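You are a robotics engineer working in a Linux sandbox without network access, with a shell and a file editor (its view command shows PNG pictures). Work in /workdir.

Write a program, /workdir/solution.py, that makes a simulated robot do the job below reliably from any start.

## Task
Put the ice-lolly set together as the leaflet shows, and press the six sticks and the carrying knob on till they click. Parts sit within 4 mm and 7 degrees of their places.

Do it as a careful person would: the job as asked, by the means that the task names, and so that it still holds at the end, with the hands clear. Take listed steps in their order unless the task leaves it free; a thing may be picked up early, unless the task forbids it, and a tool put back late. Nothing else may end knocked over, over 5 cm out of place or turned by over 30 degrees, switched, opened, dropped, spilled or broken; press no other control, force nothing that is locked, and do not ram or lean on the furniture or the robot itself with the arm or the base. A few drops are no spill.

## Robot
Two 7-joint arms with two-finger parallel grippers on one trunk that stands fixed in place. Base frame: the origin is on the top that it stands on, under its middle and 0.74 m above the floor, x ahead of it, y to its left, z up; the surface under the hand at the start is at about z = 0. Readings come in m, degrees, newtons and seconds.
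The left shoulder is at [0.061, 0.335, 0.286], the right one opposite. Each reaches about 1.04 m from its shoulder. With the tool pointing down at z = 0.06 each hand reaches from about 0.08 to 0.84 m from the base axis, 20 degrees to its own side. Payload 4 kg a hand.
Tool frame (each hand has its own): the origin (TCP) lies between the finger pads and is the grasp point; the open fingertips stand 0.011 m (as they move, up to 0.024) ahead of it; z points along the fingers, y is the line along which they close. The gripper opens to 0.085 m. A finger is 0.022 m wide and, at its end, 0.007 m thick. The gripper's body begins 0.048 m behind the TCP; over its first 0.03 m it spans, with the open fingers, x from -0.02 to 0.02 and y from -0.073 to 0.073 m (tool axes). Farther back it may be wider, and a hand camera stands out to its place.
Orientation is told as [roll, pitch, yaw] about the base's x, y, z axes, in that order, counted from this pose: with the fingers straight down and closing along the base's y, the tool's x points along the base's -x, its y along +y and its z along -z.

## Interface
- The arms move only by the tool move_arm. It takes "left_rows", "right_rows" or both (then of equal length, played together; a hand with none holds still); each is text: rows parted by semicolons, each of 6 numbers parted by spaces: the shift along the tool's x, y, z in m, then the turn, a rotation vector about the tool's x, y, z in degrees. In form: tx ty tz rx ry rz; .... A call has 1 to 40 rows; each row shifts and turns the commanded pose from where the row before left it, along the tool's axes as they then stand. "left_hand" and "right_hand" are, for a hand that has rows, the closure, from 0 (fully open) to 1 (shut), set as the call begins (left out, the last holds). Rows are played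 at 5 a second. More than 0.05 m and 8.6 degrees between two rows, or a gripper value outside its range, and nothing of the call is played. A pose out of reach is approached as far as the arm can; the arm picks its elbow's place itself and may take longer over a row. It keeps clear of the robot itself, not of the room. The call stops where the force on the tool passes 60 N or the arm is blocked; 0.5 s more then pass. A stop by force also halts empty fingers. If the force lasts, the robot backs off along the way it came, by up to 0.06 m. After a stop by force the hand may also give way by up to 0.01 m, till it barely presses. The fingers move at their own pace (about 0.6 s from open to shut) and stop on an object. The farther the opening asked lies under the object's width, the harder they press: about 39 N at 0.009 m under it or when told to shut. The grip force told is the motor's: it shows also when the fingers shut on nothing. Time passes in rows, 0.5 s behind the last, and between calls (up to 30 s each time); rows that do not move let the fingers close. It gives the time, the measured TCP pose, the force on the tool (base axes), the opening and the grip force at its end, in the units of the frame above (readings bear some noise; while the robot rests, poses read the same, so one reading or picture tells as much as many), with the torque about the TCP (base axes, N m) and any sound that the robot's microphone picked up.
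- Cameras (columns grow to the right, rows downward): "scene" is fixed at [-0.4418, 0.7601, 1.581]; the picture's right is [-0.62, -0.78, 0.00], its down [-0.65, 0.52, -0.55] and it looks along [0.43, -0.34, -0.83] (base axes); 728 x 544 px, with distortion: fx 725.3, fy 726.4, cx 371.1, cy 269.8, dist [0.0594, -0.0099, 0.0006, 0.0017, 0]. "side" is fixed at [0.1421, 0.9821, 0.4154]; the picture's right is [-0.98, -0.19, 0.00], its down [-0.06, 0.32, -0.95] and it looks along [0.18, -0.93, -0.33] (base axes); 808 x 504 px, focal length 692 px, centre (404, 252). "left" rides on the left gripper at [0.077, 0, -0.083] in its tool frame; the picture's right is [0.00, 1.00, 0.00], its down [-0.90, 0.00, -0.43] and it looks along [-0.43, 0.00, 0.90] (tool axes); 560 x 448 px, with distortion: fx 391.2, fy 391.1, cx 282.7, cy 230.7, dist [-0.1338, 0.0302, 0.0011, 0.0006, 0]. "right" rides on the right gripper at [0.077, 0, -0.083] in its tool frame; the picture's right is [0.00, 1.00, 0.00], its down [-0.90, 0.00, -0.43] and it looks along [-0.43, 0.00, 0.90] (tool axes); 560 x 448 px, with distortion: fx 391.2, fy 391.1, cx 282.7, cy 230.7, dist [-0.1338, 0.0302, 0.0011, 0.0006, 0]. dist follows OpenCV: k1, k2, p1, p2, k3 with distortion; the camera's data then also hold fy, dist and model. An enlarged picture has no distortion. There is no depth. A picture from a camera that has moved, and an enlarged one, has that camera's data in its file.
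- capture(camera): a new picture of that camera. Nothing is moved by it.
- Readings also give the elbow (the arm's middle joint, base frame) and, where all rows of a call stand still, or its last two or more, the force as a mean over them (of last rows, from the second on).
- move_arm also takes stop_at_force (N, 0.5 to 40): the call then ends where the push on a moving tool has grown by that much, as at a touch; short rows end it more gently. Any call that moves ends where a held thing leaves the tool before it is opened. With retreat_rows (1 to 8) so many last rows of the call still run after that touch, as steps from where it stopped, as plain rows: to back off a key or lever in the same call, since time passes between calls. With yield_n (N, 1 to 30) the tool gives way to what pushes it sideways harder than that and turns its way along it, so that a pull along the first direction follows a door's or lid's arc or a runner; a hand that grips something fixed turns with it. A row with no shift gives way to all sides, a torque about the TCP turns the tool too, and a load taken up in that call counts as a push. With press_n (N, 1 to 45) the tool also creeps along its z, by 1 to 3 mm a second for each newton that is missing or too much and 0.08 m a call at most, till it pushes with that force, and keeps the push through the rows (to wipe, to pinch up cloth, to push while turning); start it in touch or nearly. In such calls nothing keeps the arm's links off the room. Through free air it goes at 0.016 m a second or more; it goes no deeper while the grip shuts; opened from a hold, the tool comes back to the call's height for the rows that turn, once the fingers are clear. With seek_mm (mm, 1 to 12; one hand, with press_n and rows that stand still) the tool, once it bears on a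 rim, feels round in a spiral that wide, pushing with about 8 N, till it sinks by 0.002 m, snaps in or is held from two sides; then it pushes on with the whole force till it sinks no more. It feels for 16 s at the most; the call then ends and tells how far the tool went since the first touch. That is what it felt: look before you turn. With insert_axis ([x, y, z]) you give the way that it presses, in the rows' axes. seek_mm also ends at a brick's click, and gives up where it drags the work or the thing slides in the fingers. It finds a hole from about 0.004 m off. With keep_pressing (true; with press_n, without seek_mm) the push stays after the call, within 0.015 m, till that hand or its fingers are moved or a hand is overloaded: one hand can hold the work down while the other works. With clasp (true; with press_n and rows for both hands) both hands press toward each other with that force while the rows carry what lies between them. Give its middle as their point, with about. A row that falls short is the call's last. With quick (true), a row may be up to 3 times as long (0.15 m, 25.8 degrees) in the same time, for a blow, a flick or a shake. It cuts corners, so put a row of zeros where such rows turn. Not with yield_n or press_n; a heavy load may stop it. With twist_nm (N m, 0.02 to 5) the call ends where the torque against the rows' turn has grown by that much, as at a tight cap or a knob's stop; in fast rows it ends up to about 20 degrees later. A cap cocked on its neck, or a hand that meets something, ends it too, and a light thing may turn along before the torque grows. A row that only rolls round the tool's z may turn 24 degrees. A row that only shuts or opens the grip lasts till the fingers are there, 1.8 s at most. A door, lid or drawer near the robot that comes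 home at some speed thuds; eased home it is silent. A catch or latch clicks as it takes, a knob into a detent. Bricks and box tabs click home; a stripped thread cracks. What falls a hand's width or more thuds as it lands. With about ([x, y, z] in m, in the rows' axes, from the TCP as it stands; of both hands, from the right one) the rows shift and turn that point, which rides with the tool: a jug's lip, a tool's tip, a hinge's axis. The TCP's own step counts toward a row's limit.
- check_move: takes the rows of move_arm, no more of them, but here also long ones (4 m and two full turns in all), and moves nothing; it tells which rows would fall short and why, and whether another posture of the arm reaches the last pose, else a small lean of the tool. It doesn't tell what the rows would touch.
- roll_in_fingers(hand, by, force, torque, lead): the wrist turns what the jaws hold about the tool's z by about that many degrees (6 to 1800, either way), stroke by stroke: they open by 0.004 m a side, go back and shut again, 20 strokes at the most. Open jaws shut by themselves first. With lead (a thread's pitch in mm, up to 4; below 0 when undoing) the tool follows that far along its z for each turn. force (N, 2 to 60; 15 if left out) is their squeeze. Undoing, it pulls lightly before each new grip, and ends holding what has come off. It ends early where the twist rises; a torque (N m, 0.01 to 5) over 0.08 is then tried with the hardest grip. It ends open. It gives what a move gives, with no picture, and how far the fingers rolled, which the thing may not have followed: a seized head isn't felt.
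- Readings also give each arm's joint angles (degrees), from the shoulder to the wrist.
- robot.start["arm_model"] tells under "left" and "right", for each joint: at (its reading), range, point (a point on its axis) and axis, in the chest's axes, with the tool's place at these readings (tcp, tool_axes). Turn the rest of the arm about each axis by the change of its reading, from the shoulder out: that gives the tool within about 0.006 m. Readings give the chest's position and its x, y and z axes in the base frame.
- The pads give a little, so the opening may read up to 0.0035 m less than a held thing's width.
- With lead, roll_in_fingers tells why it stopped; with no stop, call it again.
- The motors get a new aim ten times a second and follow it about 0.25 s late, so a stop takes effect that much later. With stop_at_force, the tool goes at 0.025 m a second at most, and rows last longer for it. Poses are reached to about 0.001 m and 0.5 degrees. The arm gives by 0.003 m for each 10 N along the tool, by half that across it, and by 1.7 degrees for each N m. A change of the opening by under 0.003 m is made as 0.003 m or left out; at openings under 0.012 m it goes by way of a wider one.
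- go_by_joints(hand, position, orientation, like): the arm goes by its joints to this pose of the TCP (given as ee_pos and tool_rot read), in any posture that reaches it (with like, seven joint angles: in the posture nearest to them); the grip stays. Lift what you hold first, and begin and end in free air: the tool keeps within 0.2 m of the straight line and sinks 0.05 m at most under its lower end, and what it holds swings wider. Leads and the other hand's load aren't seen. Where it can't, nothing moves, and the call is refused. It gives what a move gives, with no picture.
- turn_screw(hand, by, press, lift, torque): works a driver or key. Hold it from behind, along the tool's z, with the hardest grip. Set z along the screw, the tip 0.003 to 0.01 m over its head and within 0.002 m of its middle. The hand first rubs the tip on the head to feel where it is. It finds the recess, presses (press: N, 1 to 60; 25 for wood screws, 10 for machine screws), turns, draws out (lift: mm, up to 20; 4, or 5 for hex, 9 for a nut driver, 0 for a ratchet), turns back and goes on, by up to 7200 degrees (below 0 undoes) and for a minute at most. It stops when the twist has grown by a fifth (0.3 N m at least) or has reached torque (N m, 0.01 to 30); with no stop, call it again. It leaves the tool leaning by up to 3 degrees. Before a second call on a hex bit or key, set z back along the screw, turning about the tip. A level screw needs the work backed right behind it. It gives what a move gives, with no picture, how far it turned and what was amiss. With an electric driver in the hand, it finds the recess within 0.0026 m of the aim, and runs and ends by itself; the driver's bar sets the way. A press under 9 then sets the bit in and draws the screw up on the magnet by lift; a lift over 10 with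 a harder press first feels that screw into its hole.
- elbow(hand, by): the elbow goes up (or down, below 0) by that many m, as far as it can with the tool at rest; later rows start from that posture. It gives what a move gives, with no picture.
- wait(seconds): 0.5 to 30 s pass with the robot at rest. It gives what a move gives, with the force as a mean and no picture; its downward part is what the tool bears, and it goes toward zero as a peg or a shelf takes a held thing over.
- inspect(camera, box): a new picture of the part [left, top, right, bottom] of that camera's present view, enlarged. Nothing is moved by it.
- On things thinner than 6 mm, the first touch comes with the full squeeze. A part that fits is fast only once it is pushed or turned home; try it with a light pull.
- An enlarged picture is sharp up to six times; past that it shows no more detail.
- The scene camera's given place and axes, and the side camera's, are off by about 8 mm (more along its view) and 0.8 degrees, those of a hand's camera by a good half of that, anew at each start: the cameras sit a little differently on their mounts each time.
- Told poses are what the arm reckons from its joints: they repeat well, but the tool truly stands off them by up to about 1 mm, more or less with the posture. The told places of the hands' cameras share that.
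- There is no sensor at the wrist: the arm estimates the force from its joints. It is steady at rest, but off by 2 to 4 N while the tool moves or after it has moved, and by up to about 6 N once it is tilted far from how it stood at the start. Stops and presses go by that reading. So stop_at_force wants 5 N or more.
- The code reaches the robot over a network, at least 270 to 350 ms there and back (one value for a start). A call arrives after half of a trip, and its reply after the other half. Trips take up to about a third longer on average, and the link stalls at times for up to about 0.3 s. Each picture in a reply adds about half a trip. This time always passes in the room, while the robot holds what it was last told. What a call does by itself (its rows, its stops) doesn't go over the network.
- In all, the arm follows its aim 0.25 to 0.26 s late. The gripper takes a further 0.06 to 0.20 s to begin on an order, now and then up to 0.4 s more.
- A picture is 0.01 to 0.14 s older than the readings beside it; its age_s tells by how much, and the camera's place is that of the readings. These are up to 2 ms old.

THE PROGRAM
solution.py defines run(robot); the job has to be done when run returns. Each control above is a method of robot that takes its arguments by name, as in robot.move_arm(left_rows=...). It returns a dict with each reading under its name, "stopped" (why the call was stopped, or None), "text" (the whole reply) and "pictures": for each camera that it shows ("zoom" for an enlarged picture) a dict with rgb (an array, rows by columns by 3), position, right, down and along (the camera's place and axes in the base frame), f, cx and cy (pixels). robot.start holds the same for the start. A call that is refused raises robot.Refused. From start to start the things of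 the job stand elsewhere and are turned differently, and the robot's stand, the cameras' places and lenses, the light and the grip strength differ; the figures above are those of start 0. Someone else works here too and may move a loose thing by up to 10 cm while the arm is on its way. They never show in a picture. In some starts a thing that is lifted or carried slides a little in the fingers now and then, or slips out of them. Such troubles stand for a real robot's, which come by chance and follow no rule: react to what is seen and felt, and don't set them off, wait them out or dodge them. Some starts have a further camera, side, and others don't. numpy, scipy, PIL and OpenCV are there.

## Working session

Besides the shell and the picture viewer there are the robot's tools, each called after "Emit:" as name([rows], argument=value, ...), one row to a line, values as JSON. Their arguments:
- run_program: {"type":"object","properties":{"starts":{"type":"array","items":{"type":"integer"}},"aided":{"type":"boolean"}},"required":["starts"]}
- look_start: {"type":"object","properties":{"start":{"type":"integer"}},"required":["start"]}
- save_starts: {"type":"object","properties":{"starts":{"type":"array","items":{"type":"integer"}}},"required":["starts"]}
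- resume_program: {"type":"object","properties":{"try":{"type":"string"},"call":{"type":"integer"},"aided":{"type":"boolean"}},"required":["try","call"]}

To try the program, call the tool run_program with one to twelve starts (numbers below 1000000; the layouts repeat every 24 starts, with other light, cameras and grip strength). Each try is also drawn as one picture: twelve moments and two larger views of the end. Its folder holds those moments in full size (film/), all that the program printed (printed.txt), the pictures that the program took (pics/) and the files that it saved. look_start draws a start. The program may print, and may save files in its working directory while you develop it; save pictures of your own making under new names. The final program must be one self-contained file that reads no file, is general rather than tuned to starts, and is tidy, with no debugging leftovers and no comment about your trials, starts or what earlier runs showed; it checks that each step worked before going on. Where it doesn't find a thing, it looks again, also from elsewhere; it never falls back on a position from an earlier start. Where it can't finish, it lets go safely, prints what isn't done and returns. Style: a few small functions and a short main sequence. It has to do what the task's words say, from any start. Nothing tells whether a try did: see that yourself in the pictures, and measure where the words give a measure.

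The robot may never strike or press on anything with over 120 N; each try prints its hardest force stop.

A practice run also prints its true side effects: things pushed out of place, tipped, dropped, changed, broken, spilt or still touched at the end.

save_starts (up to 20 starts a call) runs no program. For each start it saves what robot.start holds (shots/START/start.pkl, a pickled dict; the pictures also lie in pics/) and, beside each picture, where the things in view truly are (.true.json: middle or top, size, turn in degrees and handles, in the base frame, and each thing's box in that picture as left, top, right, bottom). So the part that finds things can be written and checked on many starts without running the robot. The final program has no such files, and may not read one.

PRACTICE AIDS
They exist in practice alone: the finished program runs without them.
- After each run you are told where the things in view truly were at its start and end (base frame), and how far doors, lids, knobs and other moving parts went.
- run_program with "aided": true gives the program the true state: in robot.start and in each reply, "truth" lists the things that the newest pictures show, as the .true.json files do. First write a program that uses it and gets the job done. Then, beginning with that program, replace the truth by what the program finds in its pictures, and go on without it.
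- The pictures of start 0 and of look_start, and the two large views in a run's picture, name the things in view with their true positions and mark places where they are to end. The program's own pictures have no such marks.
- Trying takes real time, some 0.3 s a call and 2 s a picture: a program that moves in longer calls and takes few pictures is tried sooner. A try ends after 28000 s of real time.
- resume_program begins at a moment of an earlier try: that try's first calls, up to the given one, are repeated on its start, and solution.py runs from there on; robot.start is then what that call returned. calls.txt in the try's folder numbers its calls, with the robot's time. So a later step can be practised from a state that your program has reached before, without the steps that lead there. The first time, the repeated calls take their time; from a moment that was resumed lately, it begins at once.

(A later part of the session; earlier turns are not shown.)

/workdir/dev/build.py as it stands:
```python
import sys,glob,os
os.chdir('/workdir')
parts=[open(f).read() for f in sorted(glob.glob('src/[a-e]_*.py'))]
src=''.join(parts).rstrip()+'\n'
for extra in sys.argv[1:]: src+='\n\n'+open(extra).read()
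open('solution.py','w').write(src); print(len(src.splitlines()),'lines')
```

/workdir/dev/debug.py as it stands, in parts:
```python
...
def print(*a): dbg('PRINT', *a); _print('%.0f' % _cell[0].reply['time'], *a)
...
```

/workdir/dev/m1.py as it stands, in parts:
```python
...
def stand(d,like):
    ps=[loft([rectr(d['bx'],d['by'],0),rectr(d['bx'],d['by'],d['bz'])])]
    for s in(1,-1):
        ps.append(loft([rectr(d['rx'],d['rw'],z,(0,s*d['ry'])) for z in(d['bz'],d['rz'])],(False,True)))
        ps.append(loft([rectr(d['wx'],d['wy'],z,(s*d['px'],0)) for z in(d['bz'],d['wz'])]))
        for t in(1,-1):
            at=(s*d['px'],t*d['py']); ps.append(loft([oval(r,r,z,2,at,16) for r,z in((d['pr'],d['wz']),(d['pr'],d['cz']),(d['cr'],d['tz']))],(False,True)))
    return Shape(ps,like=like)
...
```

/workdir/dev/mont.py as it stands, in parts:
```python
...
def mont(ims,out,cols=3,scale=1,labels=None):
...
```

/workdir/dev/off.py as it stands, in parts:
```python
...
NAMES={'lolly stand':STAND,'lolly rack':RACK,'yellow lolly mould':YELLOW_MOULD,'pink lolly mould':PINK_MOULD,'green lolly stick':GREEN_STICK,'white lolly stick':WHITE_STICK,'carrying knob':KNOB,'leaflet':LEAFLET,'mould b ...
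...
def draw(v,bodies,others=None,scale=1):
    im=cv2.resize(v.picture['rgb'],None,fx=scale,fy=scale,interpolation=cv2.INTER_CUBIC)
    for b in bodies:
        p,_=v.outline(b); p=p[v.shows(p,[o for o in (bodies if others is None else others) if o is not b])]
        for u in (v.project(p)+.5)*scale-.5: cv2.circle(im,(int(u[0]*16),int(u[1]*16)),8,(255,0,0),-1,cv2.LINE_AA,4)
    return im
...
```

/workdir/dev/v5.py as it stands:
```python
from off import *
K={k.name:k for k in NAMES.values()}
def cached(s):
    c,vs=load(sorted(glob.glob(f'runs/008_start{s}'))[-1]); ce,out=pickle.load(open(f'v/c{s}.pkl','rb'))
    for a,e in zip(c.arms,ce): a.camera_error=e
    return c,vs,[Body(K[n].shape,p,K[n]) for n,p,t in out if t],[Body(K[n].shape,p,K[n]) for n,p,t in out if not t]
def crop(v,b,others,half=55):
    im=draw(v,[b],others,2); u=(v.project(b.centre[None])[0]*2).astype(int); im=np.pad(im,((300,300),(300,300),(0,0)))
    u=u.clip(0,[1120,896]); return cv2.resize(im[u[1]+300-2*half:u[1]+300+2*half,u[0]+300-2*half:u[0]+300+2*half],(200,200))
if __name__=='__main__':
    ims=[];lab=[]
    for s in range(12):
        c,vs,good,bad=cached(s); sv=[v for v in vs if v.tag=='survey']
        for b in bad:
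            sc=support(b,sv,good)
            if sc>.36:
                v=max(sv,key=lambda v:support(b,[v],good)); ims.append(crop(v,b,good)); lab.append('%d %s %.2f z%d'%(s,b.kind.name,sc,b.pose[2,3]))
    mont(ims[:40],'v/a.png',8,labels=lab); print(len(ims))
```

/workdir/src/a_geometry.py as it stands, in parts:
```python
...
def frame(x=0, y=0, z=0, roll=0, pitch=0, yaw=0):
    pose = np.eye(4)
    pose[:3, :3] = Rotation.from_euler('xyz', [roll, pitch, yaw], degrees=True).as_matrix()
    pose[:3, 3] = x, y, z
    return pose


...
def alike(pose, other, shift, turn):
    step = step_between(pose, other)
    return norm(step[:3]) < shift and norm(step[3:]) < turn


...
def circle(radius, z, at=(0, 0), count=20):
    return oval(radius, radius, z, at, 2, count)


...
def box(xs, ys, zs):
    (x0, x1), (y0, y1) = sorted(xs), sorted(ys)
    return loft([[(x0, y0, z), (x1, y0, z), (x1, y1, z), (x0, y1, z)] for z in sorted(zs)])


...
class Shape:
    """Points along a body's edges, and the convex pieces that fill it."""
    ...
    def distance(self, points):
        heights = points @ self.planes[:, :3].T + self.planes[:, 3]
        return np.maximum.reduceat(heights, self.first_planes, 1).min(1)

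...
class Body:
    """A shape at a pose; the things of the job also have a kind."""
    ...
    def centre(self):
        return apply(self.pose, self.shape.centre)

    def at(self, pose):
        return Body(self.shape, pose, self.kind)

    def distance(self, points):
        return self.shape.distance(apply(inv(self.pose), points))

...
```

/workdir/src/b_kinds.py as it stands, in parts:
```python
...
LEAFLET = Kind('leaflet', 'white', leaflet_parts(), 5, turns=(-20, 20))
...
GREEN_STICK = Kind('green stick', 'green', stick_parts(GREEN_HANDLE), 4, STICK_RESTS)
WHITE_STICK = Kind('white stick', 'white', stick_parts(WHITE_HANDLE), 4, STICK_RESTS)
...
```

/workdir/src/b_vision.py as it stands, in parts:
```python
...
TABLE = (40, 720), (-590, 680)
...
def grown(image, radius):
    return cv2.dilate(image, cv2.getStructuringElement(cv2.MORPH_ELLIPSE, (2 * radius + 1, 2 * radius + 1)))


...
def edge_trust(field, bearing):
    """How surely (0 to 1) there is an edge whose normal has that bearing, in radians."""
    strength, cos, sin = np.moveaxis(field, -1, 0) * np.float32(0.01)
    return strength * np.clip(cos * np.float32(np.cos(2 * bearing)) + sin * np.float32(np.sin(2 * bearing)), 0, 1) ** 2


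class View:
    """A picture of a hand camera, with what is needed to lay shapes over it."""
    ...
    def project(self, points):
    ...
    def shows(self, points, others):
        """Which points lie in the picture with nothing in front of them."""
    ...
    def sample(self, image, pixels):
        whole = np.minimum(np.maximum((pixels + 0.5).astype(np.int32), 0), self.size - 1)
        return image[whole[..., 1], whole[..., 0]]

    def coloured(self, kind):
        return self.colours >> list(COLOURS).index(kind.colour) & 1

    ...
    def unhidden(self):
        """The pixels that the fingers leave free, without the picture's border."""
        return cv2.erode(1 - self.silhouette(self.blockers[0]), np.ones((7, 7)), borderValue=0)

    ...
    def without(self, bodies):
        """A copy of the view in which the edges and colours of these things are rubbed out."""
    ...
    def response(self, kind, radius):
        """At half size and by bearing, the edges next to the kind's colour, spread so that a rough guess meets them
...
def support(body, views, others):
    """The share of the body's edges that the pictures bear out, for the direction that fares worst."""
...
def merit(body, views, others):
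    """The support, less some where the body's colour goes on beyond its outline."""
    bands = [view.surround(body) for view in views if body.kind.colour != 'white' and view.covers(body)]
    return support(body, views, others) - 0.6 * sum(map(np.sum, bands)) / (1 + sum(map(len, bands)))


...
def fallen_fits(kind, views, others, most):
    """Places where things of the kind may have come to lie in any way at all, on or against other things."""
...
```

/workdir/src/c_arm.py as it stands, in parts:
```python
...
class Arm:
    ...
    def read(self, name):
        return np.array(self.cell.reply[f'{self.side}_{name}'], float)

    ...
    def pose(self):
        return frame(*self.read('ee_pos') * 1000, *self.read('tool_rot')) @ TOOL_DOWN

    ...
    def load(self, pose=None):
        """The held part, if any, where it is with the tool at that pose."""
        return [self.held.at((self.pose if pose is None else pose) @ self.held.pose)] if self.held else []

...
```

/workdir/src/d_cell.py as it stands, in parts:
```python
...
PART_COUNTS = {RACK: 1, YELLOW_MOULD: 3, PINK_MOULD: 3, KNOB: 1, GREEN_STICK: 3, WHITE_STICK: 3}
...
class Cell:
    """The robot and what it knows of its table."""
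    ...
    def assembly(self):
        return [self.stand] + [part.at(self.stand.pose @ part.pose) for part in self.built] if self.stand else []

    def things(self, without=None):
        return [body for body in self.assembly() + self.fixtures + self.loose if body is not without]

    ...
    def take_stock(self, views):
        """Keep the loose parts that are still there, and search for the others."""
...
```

Emit:
run_program(starts=[0,1,2,3,4,5,6,7], aided=true)

```text
start 0: the program ran to its end; ended at 332 s after 170 calls; force stops 0; side effects: none; picture: runs/013_start0/film.png
truly, at the start (base frame, m): lolly stand middle [0.335, 0.07, 0.049], turned -90.0 degrees; lolly rack middle [0.227, 0.37, 0.037], turned -104.0 degrees; pink lolly mould middle [0.446, 0.134, 0.043], turned 64.0 degrees; pink lolly mould middle [0.217, 0.154, 0.043], turned -117.0 degrees; pink lolly mould middle [0.576, 0.358, 0.043], turned 156.0 degrees; yellow lolly mould middle [0.368, 0.337, 0.051], turned -95.0 degrees; yellow lolly mould middle [0.428, 0.467, 0.043], turned -130.0 degrees; yellow lolly mould middle [0.45, 0.018, 0.043], turned 105.0 degrees; white lolly stick middle [0.375, -0.2, 0.055], turned -90.0 degrees; white lolly stick middle [0.164, 0.036, 0.015], turned -143.0 degrees; white lolly stick middle [0.232, -0.094, 0.015], turned 82.0 degrees; green lolly stick middle [0.513, -0.326, 0.015], turned -14.0 degrees; green lolly stick middle [0.533, -0.213, 0.015], turned 15.0 degrees; green lolly stick middle [0.206, -0.196, 0.015], turned 90.0 degrees; carrying knob middle [0.311, -0.125, 0.061], turned -90.0 degrees; stick block middle [0.378, -0.2, 0.031], turned -90.0 degrees
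truly, at the end (base frame, m): lolly stand middle [0.335, 0.07, 0.049], turned -90.0 degrees; lolly rack middle [0.227, 0.37, 0.037], turned -104.0 degrees; pink lolly mould middle [0.446, 0.134, 0.043], turned 64.0 degrees; pink lolly mould middle [0.217, 0.154, 0.043], turned -117.0 degrees; pink lolly mould middle [0.481, 0.294, 0.012], turned 171.0 degrees; yellow lolly mould middle [0.368, 0.337, 0.051], turned -95.0 degrees; yellow lolly mould middle [0.409, 0.404, 0.057], turned -94.0 degrees; yellow lolly mould middle [0.45, 0.019, 0.043], turned 107.0 degrees; white lolly stick middle [0.614, -0.095, 0.018], turned 129.0 degrees; white lolly stick middle [0.164, 0.036, 0.015], turned -143.0 degrees; white lolly stick middle [0.232, -0.094, 0.015], turned 82.0 degrees; green lolly stick middle [0.376, 0.065, 0.023], turned 79.0 degrees; green lolly stick middle [0.531, -0.213, 0.015], turned 23.0 degrees; green lolly stick middle [0.206, -0.196, 0.015], turned 90.0 degrees; carrying knob middle [0.431, 0.008, 0.012], turned -157.0 degrees; leaflet middle [0.6, 0.07, 0.133], turned -90.0 degrees
331 [144, 147, 151, 154, 160, 163, 167, 170]

start 1: the program ran to its end; ended at 369 s after 177 calls; force stops 0; side effects: none; picture: runs/013_start1/film.png
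truly, at the start (base frame, m): lolly stand middle [0.285, 0.07, 0.049], turned -90.0 degrees; lolly rack middle [0.187, 0.378, 0.037], turned -88.0 degrees; pink lolly mould middle [0.126, 0.193, 0.043], turned 151.0 degrees; pink lolly mould middle [0.324, 0.265, 0.051], turned -90.0 degrees; pink lolly mould middle [0.142, 0.1, 0.043], turned -13.0 degrees; yellow lolly mould middle [0.514, 0.331, 0.043], turned -115.0 degrees; yellow lolly mould middle [0.406, 0.164, 0.043], turned 37.0 degrees; yellow lolly mould middle [0.374, 0.493, 0.043], turned 115.0 degrees; white lolly stick middle [0.325, -0.2, 0.055], turned -90.0 degrees; white lolly stick middle [0.145, -0.094, 0.015], turned -86.0 degrees; white lolly stick middle [0.425, -0.363, 0.015], turned -173.0 degrees; green lolly stick middle [0.176, -0.018, 0.015], turned -120.0 degrees; green lolly stick middle [0.126, -0.165, 0.015], turned -176.0 degrees; green lolly stick middle [0.205, -0.321, 0.015], turned 37.0 degrees; carrying knob middle [0.261, -0.125, 0.061], turned -90.0 degrees; leaflet middle [0.55, 0.07, 0.133], turned -90.0 degrees
truly, at the end (base frame, m): lolly stand middle [0.285, 0.07, 0.049], turned -90.0 degrees; lolly rack middle [0.187, 0.378, 0.037], turned -88.0 degrees; pink lolly mould middle [0.126, 0.193, 0.043], turned 151.0 degrees; pink lolly mould middle [0.488, 0.423, 0.012], turned -176.0 degrees; pink lolly mould middle [0.142, 0.1, 0.043], turned -13.0 degrees; yellow lolly mould middle [0.514, 0.331, 0.043], turned -115.0 degrees; yellow lolly mould middle [0.379, 0.299, 0.047], turned 8.0 degrees; yellow lolly mould middle [0.374, 0.493, 0.043], turned 115.0 degrees; white lolly stick middle [0.325, -0.2, 0.055], turned -90.0 degrees; white lolly stick middle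 [0.145, -0.094, 0.015], turned -86.0 degrees; white lolly stick middle [0.331, 0.02, 0.023], turned 99.0 degrees; green lolly stick middle [0.176, -0.018, 0.015], turned -120.0 degrees; green lolly stick middle [0.126, -0.165, 0.015], turned -176.0 degrees; green lolly stick middle [0.204, -0.367, 0.015], turned 168.0 degrees; carrying knob middle [0.387, -0.12, 0.05], turned -97.0 degrees; leaflet middle [0.55, 0.07, 0.133], turned -90.0 degrees
192 the left arm has no clear way
368 [151, 154, 158, 161, 167, 170, 174, 177]

start 2: the program ran to its end; ended at 367 s after 176 calls; force stops 0; side effects: none; picture: runs/013_start2/film.png
truly, at the start (base frame, m): lolly stand middle [0.335, 0.07, 0.049], turned -90.0 degrees; lolly rack middle [0.226, 0.376, 0.037], turned -84.0 degrees; pink lolly mould middle [0.494, 0.357, 0.043], turned -31.0 degrees; pink lolly mould middle [0.374, 0.265, 0.051], turned -90.0 degrees; pink lolly mould middle [0.436, 0.34, 0.051], turned -90.0 degrees; yellow lolly mould middle [0.221, 0.148, 0.043], turned 148.0 degrees; yellow lolly mould middle [0.405, 0.523, 0.043], turned 5.0 degrees; yellow lolly mould middle [0.449, 0.169, 0.043], turned -102.0 degrees; white lolly stick middle [0.375, -0.2, 0.055], turned -90.0 degrees; white lolly stick middle [0.256, -0.223, 0.015], turned -106.0 degrees; white lolly stick middle [0.501, -0.356, 0.015], turned 30.0 degrees; green lolly stick middle [0.215, -0.045, 0.015], turned 179.0 degrees; green lolly stick middle [0.37, -0.392, 0.015], turned 94.0 degrees; green lolly stick middle [0.605, -0.243, 0.015], turned 56.0 degrees; carrying knob middle [0.311, -0.125, 0.061], turned -90.0 degrees; stick block middle [0.378, -0.2, 0.031], turned -90.0 degrees
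truly, at the end (base frame, m): lolly stand middle [0.335, 0.07, 0.049], turned -90.0 degrees; lolly rack middle [0.226, 0.376, 0.037], turned -84.0 degrees; pink lolly mould middle [0.33, 0.079, 0.029], turned -30.0 degrees; pink lolly mould middle [0.374, 0.265, 0.051], turned -90.0 degrees; pink lolly mould middle [0.435, 0.34, 0.051], turned -91.0 degrees; yellow lolly mould middle [0.221, 0.148, 0.043], turned 148.0 degrees; yellow lolly mould middle [0.404, 0.366, 0.047], turned 121.0 degrees; yellow lolly mould middle [0.449, 0.169, 0.043], turned -102.0 degrees; white lolly stick middle [0.375, -0.2, 0.055], turned -90.0 degrees; white lolly stick middle [0.256, -0.223, 0.015], turned -106.0 degrees; white lolly stick middle [0.442, -0.389, 0.025], turned 96.0 degrees; green lolly stick middle [0.164, -0.029, 0.015], turned -175.0 degrees; green lolly stick middle [0.369, -0.394, 0.015], turned 94.0 degrees; green lolly stick middle [0.206, -0.012, 0.015], turned -135.0 degrees; carrying knob middle [0.347, 0.125, 0.02], turned -120.0 degrees; leaflet middle [0.59, 0.065, 0.133], turned -91.0 degrees
366 [150, 153, 157, 160, 166, 169, 173, 176]

start 3: the program ran to its end; ended at 382 s after 183 calls; force stops 0; side effects: none; picture: runs/013_start3/film.png
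truly, at the start (base frame, m): lolly stand middle [0.335, 0.07, 0.049], turned -90.0 degrees; lolly rack middle [0.22, 0.335, 0.037], turned -92.0 degrees; pink lolly mould middle [0.337, 0.514, 0.043], turned 115.0 degrees; pink lolly mould middle [0.516, 0.348, 0.043], turned -44.0 degrees; pink lolly mould middle [0.139, 0.112, 0.043], turned -21.0 degrees; yellow lolly mould middle [0.469, 0.163, 0.043], turned 9.0 degrees; yellow lolly mould middle [0.482, 0.44, 0.043], turned -1.0 degrees; yellow lolly mould middle [0.436, 0.265, 0.051], turned -90.0 degrees; white lolly stick middle [0.375, -0.2, 0.055], turned -90.0 degrees; white lolly stick middle [0.206, -0.133, 0.015], turned -116.0 degrees; green lolly stick middle [0.151, 0.019, 0.015], turned 179.0 degrees; green lolly stick middle [0.222, -0.253, 0.015], turned 61.0 degrees; green lolly stick middle [0.462, 0.002, 0.015], turned -110.0 degrees; carrying knob middle [0.311, -0.125, 0.061], turned -90.0 degrees; leaflet middle [0.608, 0.083, 0.133], turned -89.0 degrees; stick block middle [0.378, -0.2, 0.031], turned -90.0 degrees
truly, at the end (base frame, m): lolly stand middle [0.335, 0.07, 0.049], turned -90.0 degrees; lolly rack middle [0.22, 0.335, 0.037], turned -93.0 degrees; pink lolly mould middle [0.337, 0.514, 0.043], turned 115.0 degrees; pink lolly mould middle [0.379, -0.167, 0.074], turned -51.0 degrees; pink lolly mould middle [0.139, 0.112, 0.043], turned -21.0 degrees; yellow lolly mould middle [0.469, 0.163, 0.043], turned 9.0 degrees; yellow lolly mould middle [0.424, 0.318, 0.056], turned 21.0 degrees; yellow lolly mould middle [0.436, 0.265, 0.051], turned -90.0 degrees; white lolly stick middle [0.308, 0.311, 0.034], turned -70.0 degrees; white lolly stick middle [0.206, -0.133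, 0.015], turned -116.0 degrees; white lolly stick middle [0.388, -0.338, 0.015], turned 62.0 degrees; green lolly stick middle [0.148, 0.02, 0.015], turned -170.0 degrees; green lolly stick middle [0.222, -0.253, 0.015], turned 61.0 degrees; green lolly stick middle [0.125, 0.416, 0.016], turned 74.0 degrees; carrying knob middle [0.188, 0.038, 0.012], turned -124.0 degrees; leaflet middle [0.608, 0.083, 0.133], turned -89.0 degrees
382 [157, 160, 164, 167, 173, 176, 180, 183]

start 4: the program ran to its end; ended at 348 s after 175 calls; force stops 0; side effects: none; picture: runs/013_start4/film.png
truly, at the start (base frame, m): lolly stand middle [0.332, 0.036, 0.049], turned -87.0 degrees; lolly rack middle [0.228, 0.306, 0.037], turned -96.0 degrees; pink lolly mould middle [0.428, 0.448, 0.043], turned -128.0 degrees; pink lolly mould middle [0.364, 0.236, 0.051], turned -88.0 degrees; pink lolly mould middle [0.535, 0.311, 0.043], turned 44.0 degrees; yellow lolly mould middle [0.456, 0.082, 0.043], turned -90.0 degrees; yellow lolly mould middle [0.624, 0.341, 0.043], turned -74.0 degrees; yellow lolly mould middle [0.222, -0.017, 0.043], turned 74.0 degrees; white lolly stick middle [0.375, -0.25, 0.055], turned -90.0 degrees; white lolly stick middle [0.55, -0.252, 0.015], turned -175.0 degrees; white lolly stick middle [0.148, -0.131, 0.015], turned -47.0 degrees; green lolly stick middle [0.462, -0.04, 0.015], turned -36.0 degrees; green lolly stick middle [0.322, -0.354, 0.015], turned -140.0 degrees; green lolly stick middle [0.471, -0.411, 0.015], turned 67.0 degrees; carrying knob middle [0.311, -0.175, 0.061], turned -90.0 degrees; stick block middle [0.378, -0.25, 0.031], turned -90.0 degrees
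truly, at the end (base frame, m): lolly stand middle [0.332, 0.036, 0.049], turned -87.0 degrees; lolly rack middle [0.227, 0.305, 0.037], turned -97.0 degrees; pink lolly mould middle [0.252, 0.463, 0.012], turned 165.0 degrees; pink lolly mould middle [0.364, 0.236, 0.051], turned -88.0 degrees; pink lolly mould middle [0.535, 0.311, 0.043], turned 44.0 degrees; yellow lolly mould middle [0.478, 0.39, 0.032], turned -70.0 degrees; yellow lolly mould middle [0.624, 0.341, 0.043], turned -74.0 degrees; yellow lolly mould middle [0.222, -0.017, 0.043], turned 74.0 degrees; white lolly stick middle [0.375, -0.25, 0.055], turned -90.0 degrees; white lolly stick middle [0.29, 0.253, 0.023], turned 109.0 degrees; white lolly stick middle [0.148, -0.131, 0.015], turned -47.0 degrees; green lolly stick middle [0.478, -0.056, 0.015], turned -39.0 degrees; green lolly stick middle [0.322, -0.354, 0.015], turned -140.0 degrees; green lolly stick middle [0.418, -0.045, 0.02], turned -152.0 degrees; carrying knob middle [0.434, -0.329, 0.074], turned -89.0 degrees; mould block middle [0.393, 0.312, 0.018], turned -88.0 degrees
347 [149, 152, 156, 159, 165, 168, 172, 175]

start 5: the program ran to its end; ended at 348 s after 174 calls; force stops 0; side effects: none; picture: runs/013_start5/film.png
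truly, at the start (base frame, m): lolly stand middle [0.335, 0.07, 0.049], turned -90.0 degrees; lolly rack middle [0.23, 0.341, 0.037], turned -103.0 degrees; pink lolly mould middle [0.625, 0.394, 0.043], turned -143.0 degrees; pink lolly mould middle [0.366, 0.26, 0.051], turned -99.0 degrees; pink lolly mould middle [0.522, 0.322, 0.043], turned 80.0 degrees; yellow lolly mould middle [0.457, 0.145, 0.043], turned 102.0 degrees; yellow lolly mould middle [0.331, 0.545, 0.043], turned 47.0 degrees; yellow lolly mould middle [0.473, 0.539, 0.043], turned -36.0 degrees; white lolly stick middle [0.375, -0.2, 0.055], turned -90.0 degrees; white lolly stick middle [0.338, -0.386, 0.015], turned -112.0 degrees; white lolly stick middle [0.551, -0.272, 0.015], turned -40.0 degrees; green lolly stick middle [0.141, 0.01, 0.015], turned 45.0 degrees; green lolly stick middle [0.267, -0.218, 0.015], turned 10.0 degrees; green lolly stick middle [0.455, 0.052, 0.015], turned 165.0 degrees; carrying knob middle [0.311, -0.125, 0.061], turned -90.0 degrees; stick block middle [0.378, -0.2, 0.031], turned -90.0 degrees
truly, at the end (base frame, m): lolly stand middle [0.335, 0.07, 0.049], turned -90.0 degrees; lolly rack middle [0.23, 0.341, 0.037], turned -103.0 degrees; pink lolly mould middle [0.625, 0.394, 0.043], turned -143.0 degrees; pink lolly mould middle [0.366, 0.26, 0.051], turned -99.0 degrees; pink lolly mould middle [0.438, 0.295, 0.047], turned -15.0 degrees; yellow lolly mould middle [0.247, 0.386, 0.045], turned -164.0 degrees; yellow lolly mould middle [0.331, 0.545, 0.043], turned 47.0 degrees; yellow lolly mould middle [0.473, 0.539, 0.043], turned -36.0 degrees; white lolly stick middle [0.375, -0.2, 0.055], turned -90.0 degrees; white lolly stick middle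 [0.338, -0.386, 0.015], turned -112.0 degrees; white lolly stick middle [0.444, -0.159, 0.077], turned 74.0 degrees; green lolly stick middle [0.141, 0.01, 0.015], turned 45.0 degrees; green lolly stick middle [0.267, -0.218, 0.015], turned 10.0 degrees; green lolly stick middle [0.305, -0.086, 0.024], turned 39.0 degrees; carrying knob middle [0.331, 0.347, 0.028], turned -58.0 degrees; mould block middle [0.409, 0.329, 0.018], turned -99.0 degrees
348 [148, 151, 155, 158, 164, 167, 171, 174]

start 6: the program ran to its end; ended at 346 s after 172 calls; force stops 0; side effects: none; picture: runs/013_start6/film.png
truly, at the start (base frame, m): lolly stand middle [0.335, 0.07, 0.049], turned -90.0 degrees; lolly rack middle [0.216, 0.363, 0.037], turned -101.0 degrees; pink lolly mould middle [0.386, 0.502, 0.043], turned 76.0 degrees; pink lolly mould middle [0.608, 0.347, 0.043], turned -82.0 degrees; pink lolly mould middle [0.44, 0.145, 0.043], turned -106.0 degrees; yellow lolly mould middle [0.308, 0.275, 0.012], turned 139.0 degrees; yellow lolly mould middle [0.549, 0.479, 0.043], turned 5.0 degrees; yellow lolly mould middle [0.497, 0.373, 0.043], turned -176.0 degrees; white lolly stick middle [0.348, -0.206, 0.055], turned -92.0 degrees; white lolly stick middle [0.428, -0.351, 0.015], turned -121.0 degrees; white lolly stick middle [0.433, -0.051, 0.012], turned -99.0 degrees; green lolly stick middle [0.2, 0.173, 0.015], turned 111.0 degrees; green lolly stick middle [0.503, -0.164, 0.015], turned -147.0 degrees; green lolly stick middle [0.604, -0.256, 0.015], turned 173.0 degrees; carrying knob middle [0.286, -0.129, 0.061], turned -92.0 degrees; stick block middle [0.351, -0.206, 0.031], turned -92.0 degrees
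truly, at the end (base frame, m): lolly stand middle [0.335, 0.07, 0.049], turned -90.0 degrees; lolly rack middle [0.216, 0.363, 0.037], turned -101.0 degrees; pink lolly mould middle [0.32, 0.242, 0.021], turned 88.0 degrees; pink lolly mould middle [0.608, 0.347, 0.043], turned -82.0 degrees; pink lolly mould middle [0.451, 0.129, 0.012], turned -52.0 degrees; yellow lolly mould middle [0.306, 0.279, 0.012], turned 141.0 degrees; yellow lolly mould middle [0.549, 0.479, 0.043], turned 5.0 degrees; yellow lolly mould middle [0.339, 0.475, 0.032], turned 179.0 degrees; white lolly stick middle [0.456, 0.174, 0.015], turned 143.0 degrees; white lolly stick middle [0.428, -0.351, 0.015], turned -121.0 degrees; white lolly stick middle [0.433, -0.051, 0.012], turned -99.0 degrees; green lolly stick middle [0.2, 0.173, 0.015], turned 111.0 degrees; green lolly stick middle [0.504, -0.167, 0.015], turned -150.0 degrees; green lolly stick middle [0.482, -0.132, 0.025], turned -92.0 degrees; carrying knob middle [0.264, -0.196, 0.012], turned -127.0 degrees; leaflet middle [0.6, 0.07, 0.133], turned -90.0 degrees
345 [146, 149, 153, 156, 162, 165, 169, 172]

start 7: the program ran to its end; ended at 336 s after 171 calls; force stops 0; side effects: none; picture: runs/013_start7/film.png
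truly, at the start (base frame, m): lolly stand middle [0.351, 0.072, 0.049], turned -87.0 degrees; lolly rack middle [0.24, 0.349, 0.037], turned -108.0 degrees; pink lolly mould middle [0.378, 0.413, 0.051], turned -90.0 degrees; pink lolly mould middle [0.548, 0.486, 0.043], turned -159.0 degrees; pink lolly mould middle [0.44, 0.339, 0.051], turned -90.0 degrees; yellow lolly mould middle [0.586, 0.35, 0.043], turned -101.0 degrees; yellow lolly mould middle [0.466, 0.506, 0.043], turned -51.0 degrees; yellow lolly mould middle [0.139, 0.122, 0.043], turned -161.0 degrees; white lolly stick middle [0.375, -0.2, 0.055], turned -90.0 degrees; white lolly stick middle [0.288, -0.338, 0.015], turned 53.0 degrees; white lolly stick middle [0.206, -0.181, 0.015], turned 65.0 degrees; green lolly stick middle [0.126, 0.016, 0.015], turned -85.0 degrees; green lolly stick middle [0.45, -0.394, 0.015], turned 69.0 degrees; green lolly stick middle [0.579, -0.208, 0.015], turned -173.0 degrees; carrying knob middle [0.311, -0.125, 0.061], turned -90.0 degrees; mould block middle [0.409, 0.338, 0.018], turned -90.0 degrees
truly, at the end (base frame, m): lolly stand middle [0.351, 0.072, 0.049], turned -87.0 degrees; lolly rack middle [0.24, 0.349, 0.037], turned -108.0 degrees; pink lolly mould middle [0.378, 0.413, 0.051], turned -90.0 degrees; pink lolly mould middle [0.406, 0.305, 0.052], turned -111.0 degrees; pink lolly mould middle [0.439, 0.339, 0.051], turned -91.0 degrees; yellow lolly mould middle [0.586, 0.35, 0.043], turned -101.0 degrees; yellow lolly mould middle [0.311, 0.232, 0.015], turned 10.0 degrees; yellow lolly mould middle [0.139, 0.122, 0.043], turned -161.0 degrees; white lolly stick middle [0.419, 0.272, 0.048], turned 158.0 degrees; white lolly stick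 middle [0.288, -0.338, 0.015], turned 53.0 degrees; white lolly stick middle [0.206, -0.181, 0.015], turned 65.0 degrees; green lolly stick middle [0.126, 0.016, 0.015], turned -85.0 degrees; green lolly stick middle [0.256, -0.022, 0.012], turned -74.0 degrees; green lolly stick middle [0.579, -0.208, 0.015], turned -173.0 degrees; carrying knob middle [0.409, -0.056, 0.017], turned 2.0 degrees; leaflet middle [0.597, 0.082, 0.133], turned -92.0 degrees
336 [145, 148, 152, 155, 161, 164, 168, 171]
```

```bash
cd /workdir; export OMP_NUM_THREADS=1 OPENBLAS_NUM_THREADS=1; python3 dev/build.py >/dev/null; cat > dev/f1.py <<'E'
from v5 import *
import resource,ast
class R_: pass
def scene(run,s,ns=None):
    d='runs/%03d_start%d/'%(run,s)
    ns=ns or ast.literal_eval(open(d+'printed.txt').read().strip().splitlines()[-1].split(' ',1)[1])
    E=[pickle.load(open(d+'v%03d.pkl'%n,'rb')) for n in ns]; R_.start=E[0]['reply']; c=Cell(R_); vs=[]; T={}
    for a,e in zip(c.arms,E[0]['cam']): a.camera_error=e
    for e in E:
        c.reply=e['reply']; vs.append(View(e['pic'],c.arms[e['side']=='left']))
        for t in e.get('truth') or []:
            if t['name'] in NAMES: T[(t['name'],tuple(np.round(t['centre'],2)))]=t
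    B=[Body(K[n].shape,p,K[n]) for n,p in E[0]['things']]
    c.stand=B[0]; i=[j for j,b in enumerate(B) if b.kind is LEAFLET][0]
    c.built=[b.at(inv(c.stand.pose)@b.pose) for b in B[1:i]]; c.fixtures=B[i:i+3]; c.loose=B[i+3:]
    c.fixtures+=[Body(Shape([box((-120,120),(-62,62),(-18,-2))],4),p) for p in E[0]['fix'][3:]]
    c.surveys=1
    return c,vs,list(T.values())
if __name__=='__main__':
  ims=[];lab=[]
  for s in map(int,sys.argv[3:]):
    c,vs,T=scene(int(sys.argv[1]),s); old=list(c.loose); t=time.process_time(); c.take_stock(vs); out=[]
    near=lambda b:min([(norm(np.array(t['centre'])*1000-b.centre),t['tilt']) for t in T if NAMES[t['name']] is b.kind]+[(999,0)])
    for b in c.loose:
        e,tilt=near(b)
        if e>4 or not any(alike(b.pose,o.pose,8,10) for o in old):
            o=c.things(b); out.append('%s%s e%.0f s%.2f m%.2f t%.0f/%.0f'%('**'*int(e>5),b.kind.name[:7],e,support(b,vs,o),merit(b,vs,o),np.degrees(np.arccos(b.pose[2,2])),tilt))
    for t_ in T:
        k=NAMES[t_['name']]; p=np.array(t_['centre'])*1000
        if k in PART_COUNTS and not any(b.kind is k and norm(b.centre-p)<5 for b in c.loose+c.assembly()):
            out.append('MISSED %s %s t%s'%(k.name,p.round(),t_['tilt'])); b=Body(k.shape,frame(*p)@frame(*-k.shape.centre),k)
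            for v in sorted(vs,key=lambda v:norm(v.project(p[None])[0]-(280,180)))[:3]:
                im=draw(v,[x for x in c.loose if x.kind is k],c.things(),2); u=(v.project(p[None])[0]*2).astype(int).clip(0,[1120,896]); im=np.pad(im,((300,300),(300,300),(0,0)))
                ims.append(cv2.resize(im[u[1]+180:u[1]+420,u[0]+180:u[0]+420],(180,180))); lab.append('%d %s'%(s,k.name))
    print(s,'%.0fs %dMB'%(time.process_time()-t,resource.getrusage(0).ru_maxrss//1024),'; '.join(out),flush=True)
  if ims: mont(ims[:24],'v/%s.png'%sys.argv[2],6,labels=lab)
E
(timeout 570 python3 dev/f1.py 13 a 0 1 2 3 & timeout 570 python3 dev/f1.py 13 b 4 5 6 7; wait); grep -c leant runs/013_*/log.txt; dev/L 13 1 170 195
```

```text
0 308s 389MB yellow  e2 s0.64 m0.56 t83/83; pink mo e1 s0.62 m0.62 t87/86; knob e1 s0.42 m0.40 t83/83; green s e0 s0.48 m0.48 t104/102; **white s e644 s0.30 m0.30 t101/103; MISSED white stick [614. -95.  18.] t103
4 345s 389MB yellow  e2 s0.63 m0.62 t118/117; pink mo e1 s0.65 m0.65 t87/86; knob e1 s0.41 m0.41 t83/83; green s e2 s0.54 m0.46 t102/102; green s e1 s0.50 m0.43 t106/106; white s e1 s0.51 m0.51 t113/113
runs/013_start0/log.txt:0
runs/013_start1/log.txt:1
runs/013_start2/log.txt:0
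runs/013_start3/log.txt:0
runs/013_start4/log.txt:0
runs/013_start5/log.txt:0
runs/013_start6/log.txt:0
runs/013_start7/log.txt:0
 74   171  .  R 5  422.8 -353.9 100.6 w48.8 F -0.7 -0.4 0.1 
 75   173  .  R 2  422.9 -354.0 140.9 w48.8 F 0.7 -0.8 1.3 
 76   175  . go_by_joints R 1  441.3 -154.9 156.4 w48.8 F -1.0 -0.2 1.6 
 77   178  . go_by_joints R 1  333.4 36.8 178.8 w48.8 F -0.5 -0.8 1.3 
 78   179  .  R 1  333.6 36.5 178.8 w48.8 F -0.6 -0.6 1.6 
 79   180  .  R 1 _hand=0 333.6 36.5 178.8 w85.1 F -0.5 -0.8 1.6 heard: thud
 80   184  . go_by_joints R 1  415.7 -126.3 230.0 w85.1 F -1.7 1.1 -0.5 
 81   187  . go_by_joints R 1  406.7 -290.7 261.3 w85.1 F 0.9 0.3 1.2 
 82   191  . go_by_joints R 1  329.7 -409.8 270.2 w85.1 F 0.4 0.4 2.0 
 83   192  .  R 1  329.8 -409.6 270.1 w85.1 F 0.6 0.5 2.0 
 83   192 plan_picking 0.3s ('16', 'green stick', '208.3 -326.2 12.4 102.7 -0.0 37.0', 'left', 48.5, 62.5, '209.5 -327.9 24.3 -0.0 -0.7 127.0')
 83   192 PRINT the left arm has no clear way
```

```bash
cd /workdir; export OMP_NUM_THREADS=1 OPENBLAS_NUM_THREADS=1; grep -B4 -A1 leant runs/013_start1/log.txt | cut -c1-200; cat > dev/f2.py <<'E'
from f1 import *
import cProfile,pstats
c,vs,T=scene(13,0)
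for k in (GREEN_STICK,WHITE_STICK):
    pr=cProfile.Profile(); pr.enable(); F=fallen_fits(k,vs,c.things(),1); pr.disable()
    st=pstats.Stats(pr); rows=sorted(st.stats.items(),key=lambda x:-x[1][3])[:9]; print([(r[0][2],r[1][0],round(r[1][3],1)) for r in rows])
    print([(b.centre.round().tolist(),round(merit(b,vs,c.things()),2)) for b in F[:40:4]])
ims=[]
p=np.array([614,-95,18.])
for v in vs:
    u=v.project(p[None])[0]
    if (u>0).all() and (u<v.size).all():
        w=v.without(c.things()); im=v.picture['rgb'].copy(); m=w.response(WHITE_STICK,3)[1]; im[m]=im[m]*[1,.6,.6]; cv2.circle(im,tuple(u.astype(int).tolist()),40,(0,255,0)); ims.append(im)
mont(ims[:4],'v/a.png',2)
E
python3 dev/f2.py
```

```text
  0     0 room 0.0s (640, -500)
  1     9  . go_by_joints L 1  330.8 509.9 269.5 w85.1 F 0.7 -1.1 1.3 q [-36,5,-2,108,0,67,34] ey357 the left wrist leant on something, up to 28 N
  2    16  . go_by_joints R 1  330.3 -410.4 270.0 w85.1 F 2.1 1.5 -0.4 q [-13,-1,4,115,0,66,16] ey-334 
[('fallen_fits', 1, 11.5), ('guesses', 1, 6.5), ('votes', 1072, 5.2), ('fit', 40, 4.7), ('match', 2240, 4.1), ('shows', 1590, 2.6), ('project', 11466, 1.8), ('cross', 34831, 1.4), ('<genexpr>', 3216, 1.0)]
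[([376.0, 65.0, 23.0], np.float64(0.47)), ([376.0, 61.0, 42.0], np.float64(-0.0)), ([380.0, 55.0, 52.0], np.float64(-0.05)), ([376.0, 65.0, 23.0], np.float64(0.47)), ([372.0, 67.0, 17.0], np.float64(0.18)), ([374.0, 66.0, 30.0], np.float64(0.08)), ([370.0, 69.0, 13.0], np.float64(0.11)), ([360.0, 65.0, 16.0], np.float64(0.02)), ([363.0, 65.0, 11.0], np.float64(0.04)), ([376.0, 67.0, 14.0], np.float64(0.16))]
[('fallen_fits', 1, 214.4), ('guesses', 1, 211.1), ('votes', 11088, 193.0), ('<genexpr>', 33264, 67.0), ("<method 'take' of 'numpy.ndarray' objects>", 11487, 39.8), ("<method 'reduce' of 'numpy.ufunc' objects>", 153912, 28.3), ("<method 'sum' of 'numpy.ndarray' objects>", 25665, 26.6), ('_sum', 25665, 26.5), ('_wrapfunc', 63926, 21.2)]
[([531.0, 676.0, 98.0], np.float64(0.15)), ([43.0, 37.0, 138.0], np.float64(0.35)), ([534.0, 678.0, 99.0], np.float64(0.29)), ([40.0, 36.0, 139.0], np.float64(0.2)), ([168.0, 394.0, 36.0], np.float64(0.11)), ([522.0, 646.0, 140.0], np.float64(0.19)), ([173.0, 402.0, 35.0], np.float64(0.17)), ([344.0, 470.0, 81.0], np.float64(0.27)), ([63.0, 36.0, 124.0], np.float64(0.08)), ([445.0, 655.0, 37.0], np.float64(0.28))]
```

View /workdir/v/a.png

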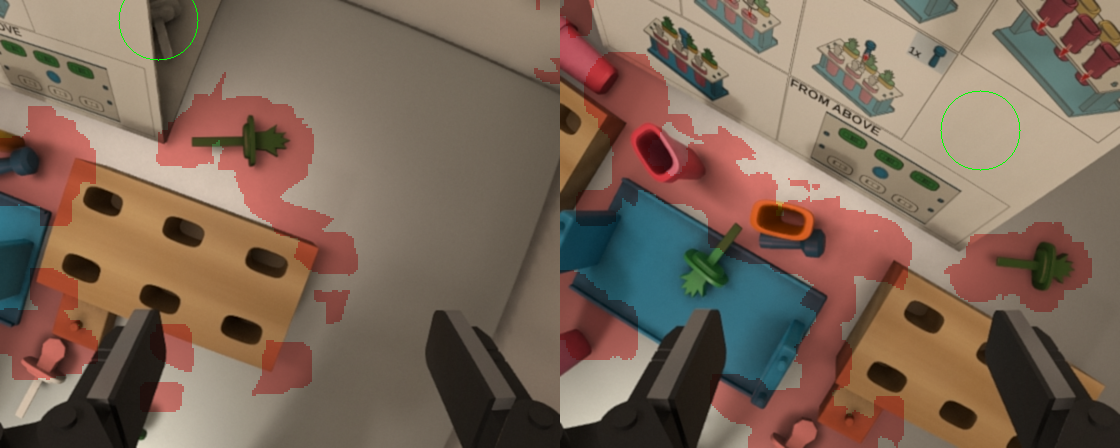

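```bash
cd /workdir; export OMP_NUM_THREADS=1 OPENBLAS_NUM_THREADS=1; cat > dev/f3.py <<'E'
from f1 import *
for s in range(1,8):
    c,vs,T=scene(13,s); k=WHITE_STICK
    # others: known things only
    ps=[np.array(t['centre'])*1000 for t in T if NAMES[t['name']] is k]; p=[p for p in ps if not any(b.kind is k and norm(b.centre-p)<8 for b in c.loose)]
    if not p: continue
    p=p[0]; others=c.things(); W=[v.without(others) for v in vs]
    spots=np.stack(np.meshgrid(*(np.arange(*l,6.) for l in (*TABLE,(8,150)))),-1).reshape(-1,3)
    near=spots[:,2]<45
    for b in others:
        i=np.flatnonzero(~near&(norm(spots-b.centre,axis=1)<b.shape.radius+40))
        for j in np.array_split(i,1+len(i)//4000): near[j]=b.distance(spots[j])<40 if len(j) else []
    spots=spots[near]; shown=np.array([np.concatenate([v.shows(x,others) for x in np.array_split(spots,20)]) for v in W]); out=[]
    for name in 'ABCD':
        E=[]
        for v in W:
            edges=v.edges*(v.coloured(k)&v.unhidden()).astype(np.int8)[...,None]
            if name in 'CD':
                im=v.image.astype(np.float32).mean(2)/65000; sharp=abs(cv2.Laplacian(cv2.GaussianBlur(im,(0,0),1),cv2.CV_32F)); edges=edges*(grown(sharp,2)>0.004).astype(np.int8)[...,None]
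            L=np.array([cv2.blur(edge_trust(edges,b),(31,31) if name in 'AC' else (45,45)) for b in np.arange(4)*np.pi/4]); m=np.minimum(L,np.roll(L,2,0)).sum(0)
            E.append(v.sample(m,v.project(spots)))
        E=np.array(E); ev=((np.sqrt(E.clip(0))*shown).sum(0)/(shown.sum(0)+.5)); d=norm(spots-p,axis=1)<10
        out.append('%s %d/%d'%(name,(ev>np.median(ev[d])).sum(),(ev>ev[d].min()).sum()))
    print(s,p.round(),len(spots),'views',shown[:,d].sum(0).mean().round(1),out,flush=True)
E
python3 dev/f3.py; python3 - <<'E'
import pickle,glob
print({tuple(pickle.load(open(f,'rb'))['left_ee_pos'])+tuple(pickle.load(open(f,'rb'))['right_ee_pos']) for f in glob.glob('/workdir/shots/*/start.pkl')})
E
```

```text
1 [331.  20.  23.] 274009 views 3.0 ['A 43/733', 'B 151/242', 'C 32/343', 'D 133/195']
2 [ 442. -389.   25.] 273295 views 2.0 ['A 52/235', 'B 37/131', 'C 73/148', 'D 104/192']
3 [308. 311.  34.] 272939 views 3.1 ['A 63/261', 'B 94/231', 'C 28/167', 'D 59/182']
4 [290. 253.  23.] 273699 views 2.7 ['A 698/151018', 'B 153/158545', 'C 471/88481', 'D 113/112378']
5 [ 444. -159.   77.] 275483 views 2.0 ['A 17/608', 'B 16/71', 'C 15/271', 'D 16/61']
6 [456. 174.  15.] 270344 views 2.6 ['A 226/1254', 'B 86/1140', 'C 196/584', 'D 172/677']
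7 [419. 272.  48.] 272906 views 1.0 ['A 67622/89149', 'B 42279/139355', 'C 23391/38992', 'D 14215/73325']
{(0.5246, 0.4545, 0.3186, 0.3751, -0.0264, 0.2827), (0.4205, 0.3444, 0.3245, 0.4481, -0.102, 0.2852), (0.4224, 0.3412, 0.2696, 0.5368, -0.0848, 0.2876), (0.4743, 0.584, 0.2612, 0.3741, 0.0371, 0.326), (0.4318, 0.3795, 0.2502, 0.445, -0.1185, 0.2702), (0.3982, 0.3706, 0.3509, 0.4586, -0.0345, 0.2593), (0.5089, 0.3431, 0.2797, 0.4509, -0.0904, 0.3048), (0.4223, 0.1814, 0.2993, 0.4137, -0.2017, 0.3313), (0.4827, 0.3159, 0.3018, 0.451, -0.0896, 0.2578), (0.4041, 0.4508, 0.3138, 0.3766, 0.0075, 0.3151), (0.4257, 0.4605, 0.3504, 0.3757, -0.0212, 0.329), (0.3962, 0.234, 0.3371, 0.4453, -0.1162, 0.3106), (0.4335, 0.453, 0.299, 0.3756, -0.0053, 0.337), (0.4105, 0.2075, 0.2691, 0.4439, -0.1212, 0.2817), (0.4595, 0.2907, 0.2589, 0.5354, -0.0928, 0.2616), (0.3999, 0.2271, 0.3458, 0.3638, -0.0949, 0.349), (0.4335, 0.3273, 0.2871, 0.4421, -0.1255, 0.2771), (0.4746, 0.409, 0.2786, 0.3763, 0.0055, 0.2891), (0.4526, 0.3677, 0.2929, 0.4562, -0.0536, 0.2701), (0.5278, 0.4107, 0.2677, 0.4447, -0.1156, 0.2817), (0.4246, 0.1769, 0.2746, 0.4226, -0.1814, 0.3523), (0.3847, 0.2517, 0.3481, 0.3729, -0.0493, 0.325), (0.4019, 0.2233, 0.3533, 0.4446, -0.118, 0.3268), (0.557, 0.407, 0.2603, 0.4413, -0.1262, 0.3053)}
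```

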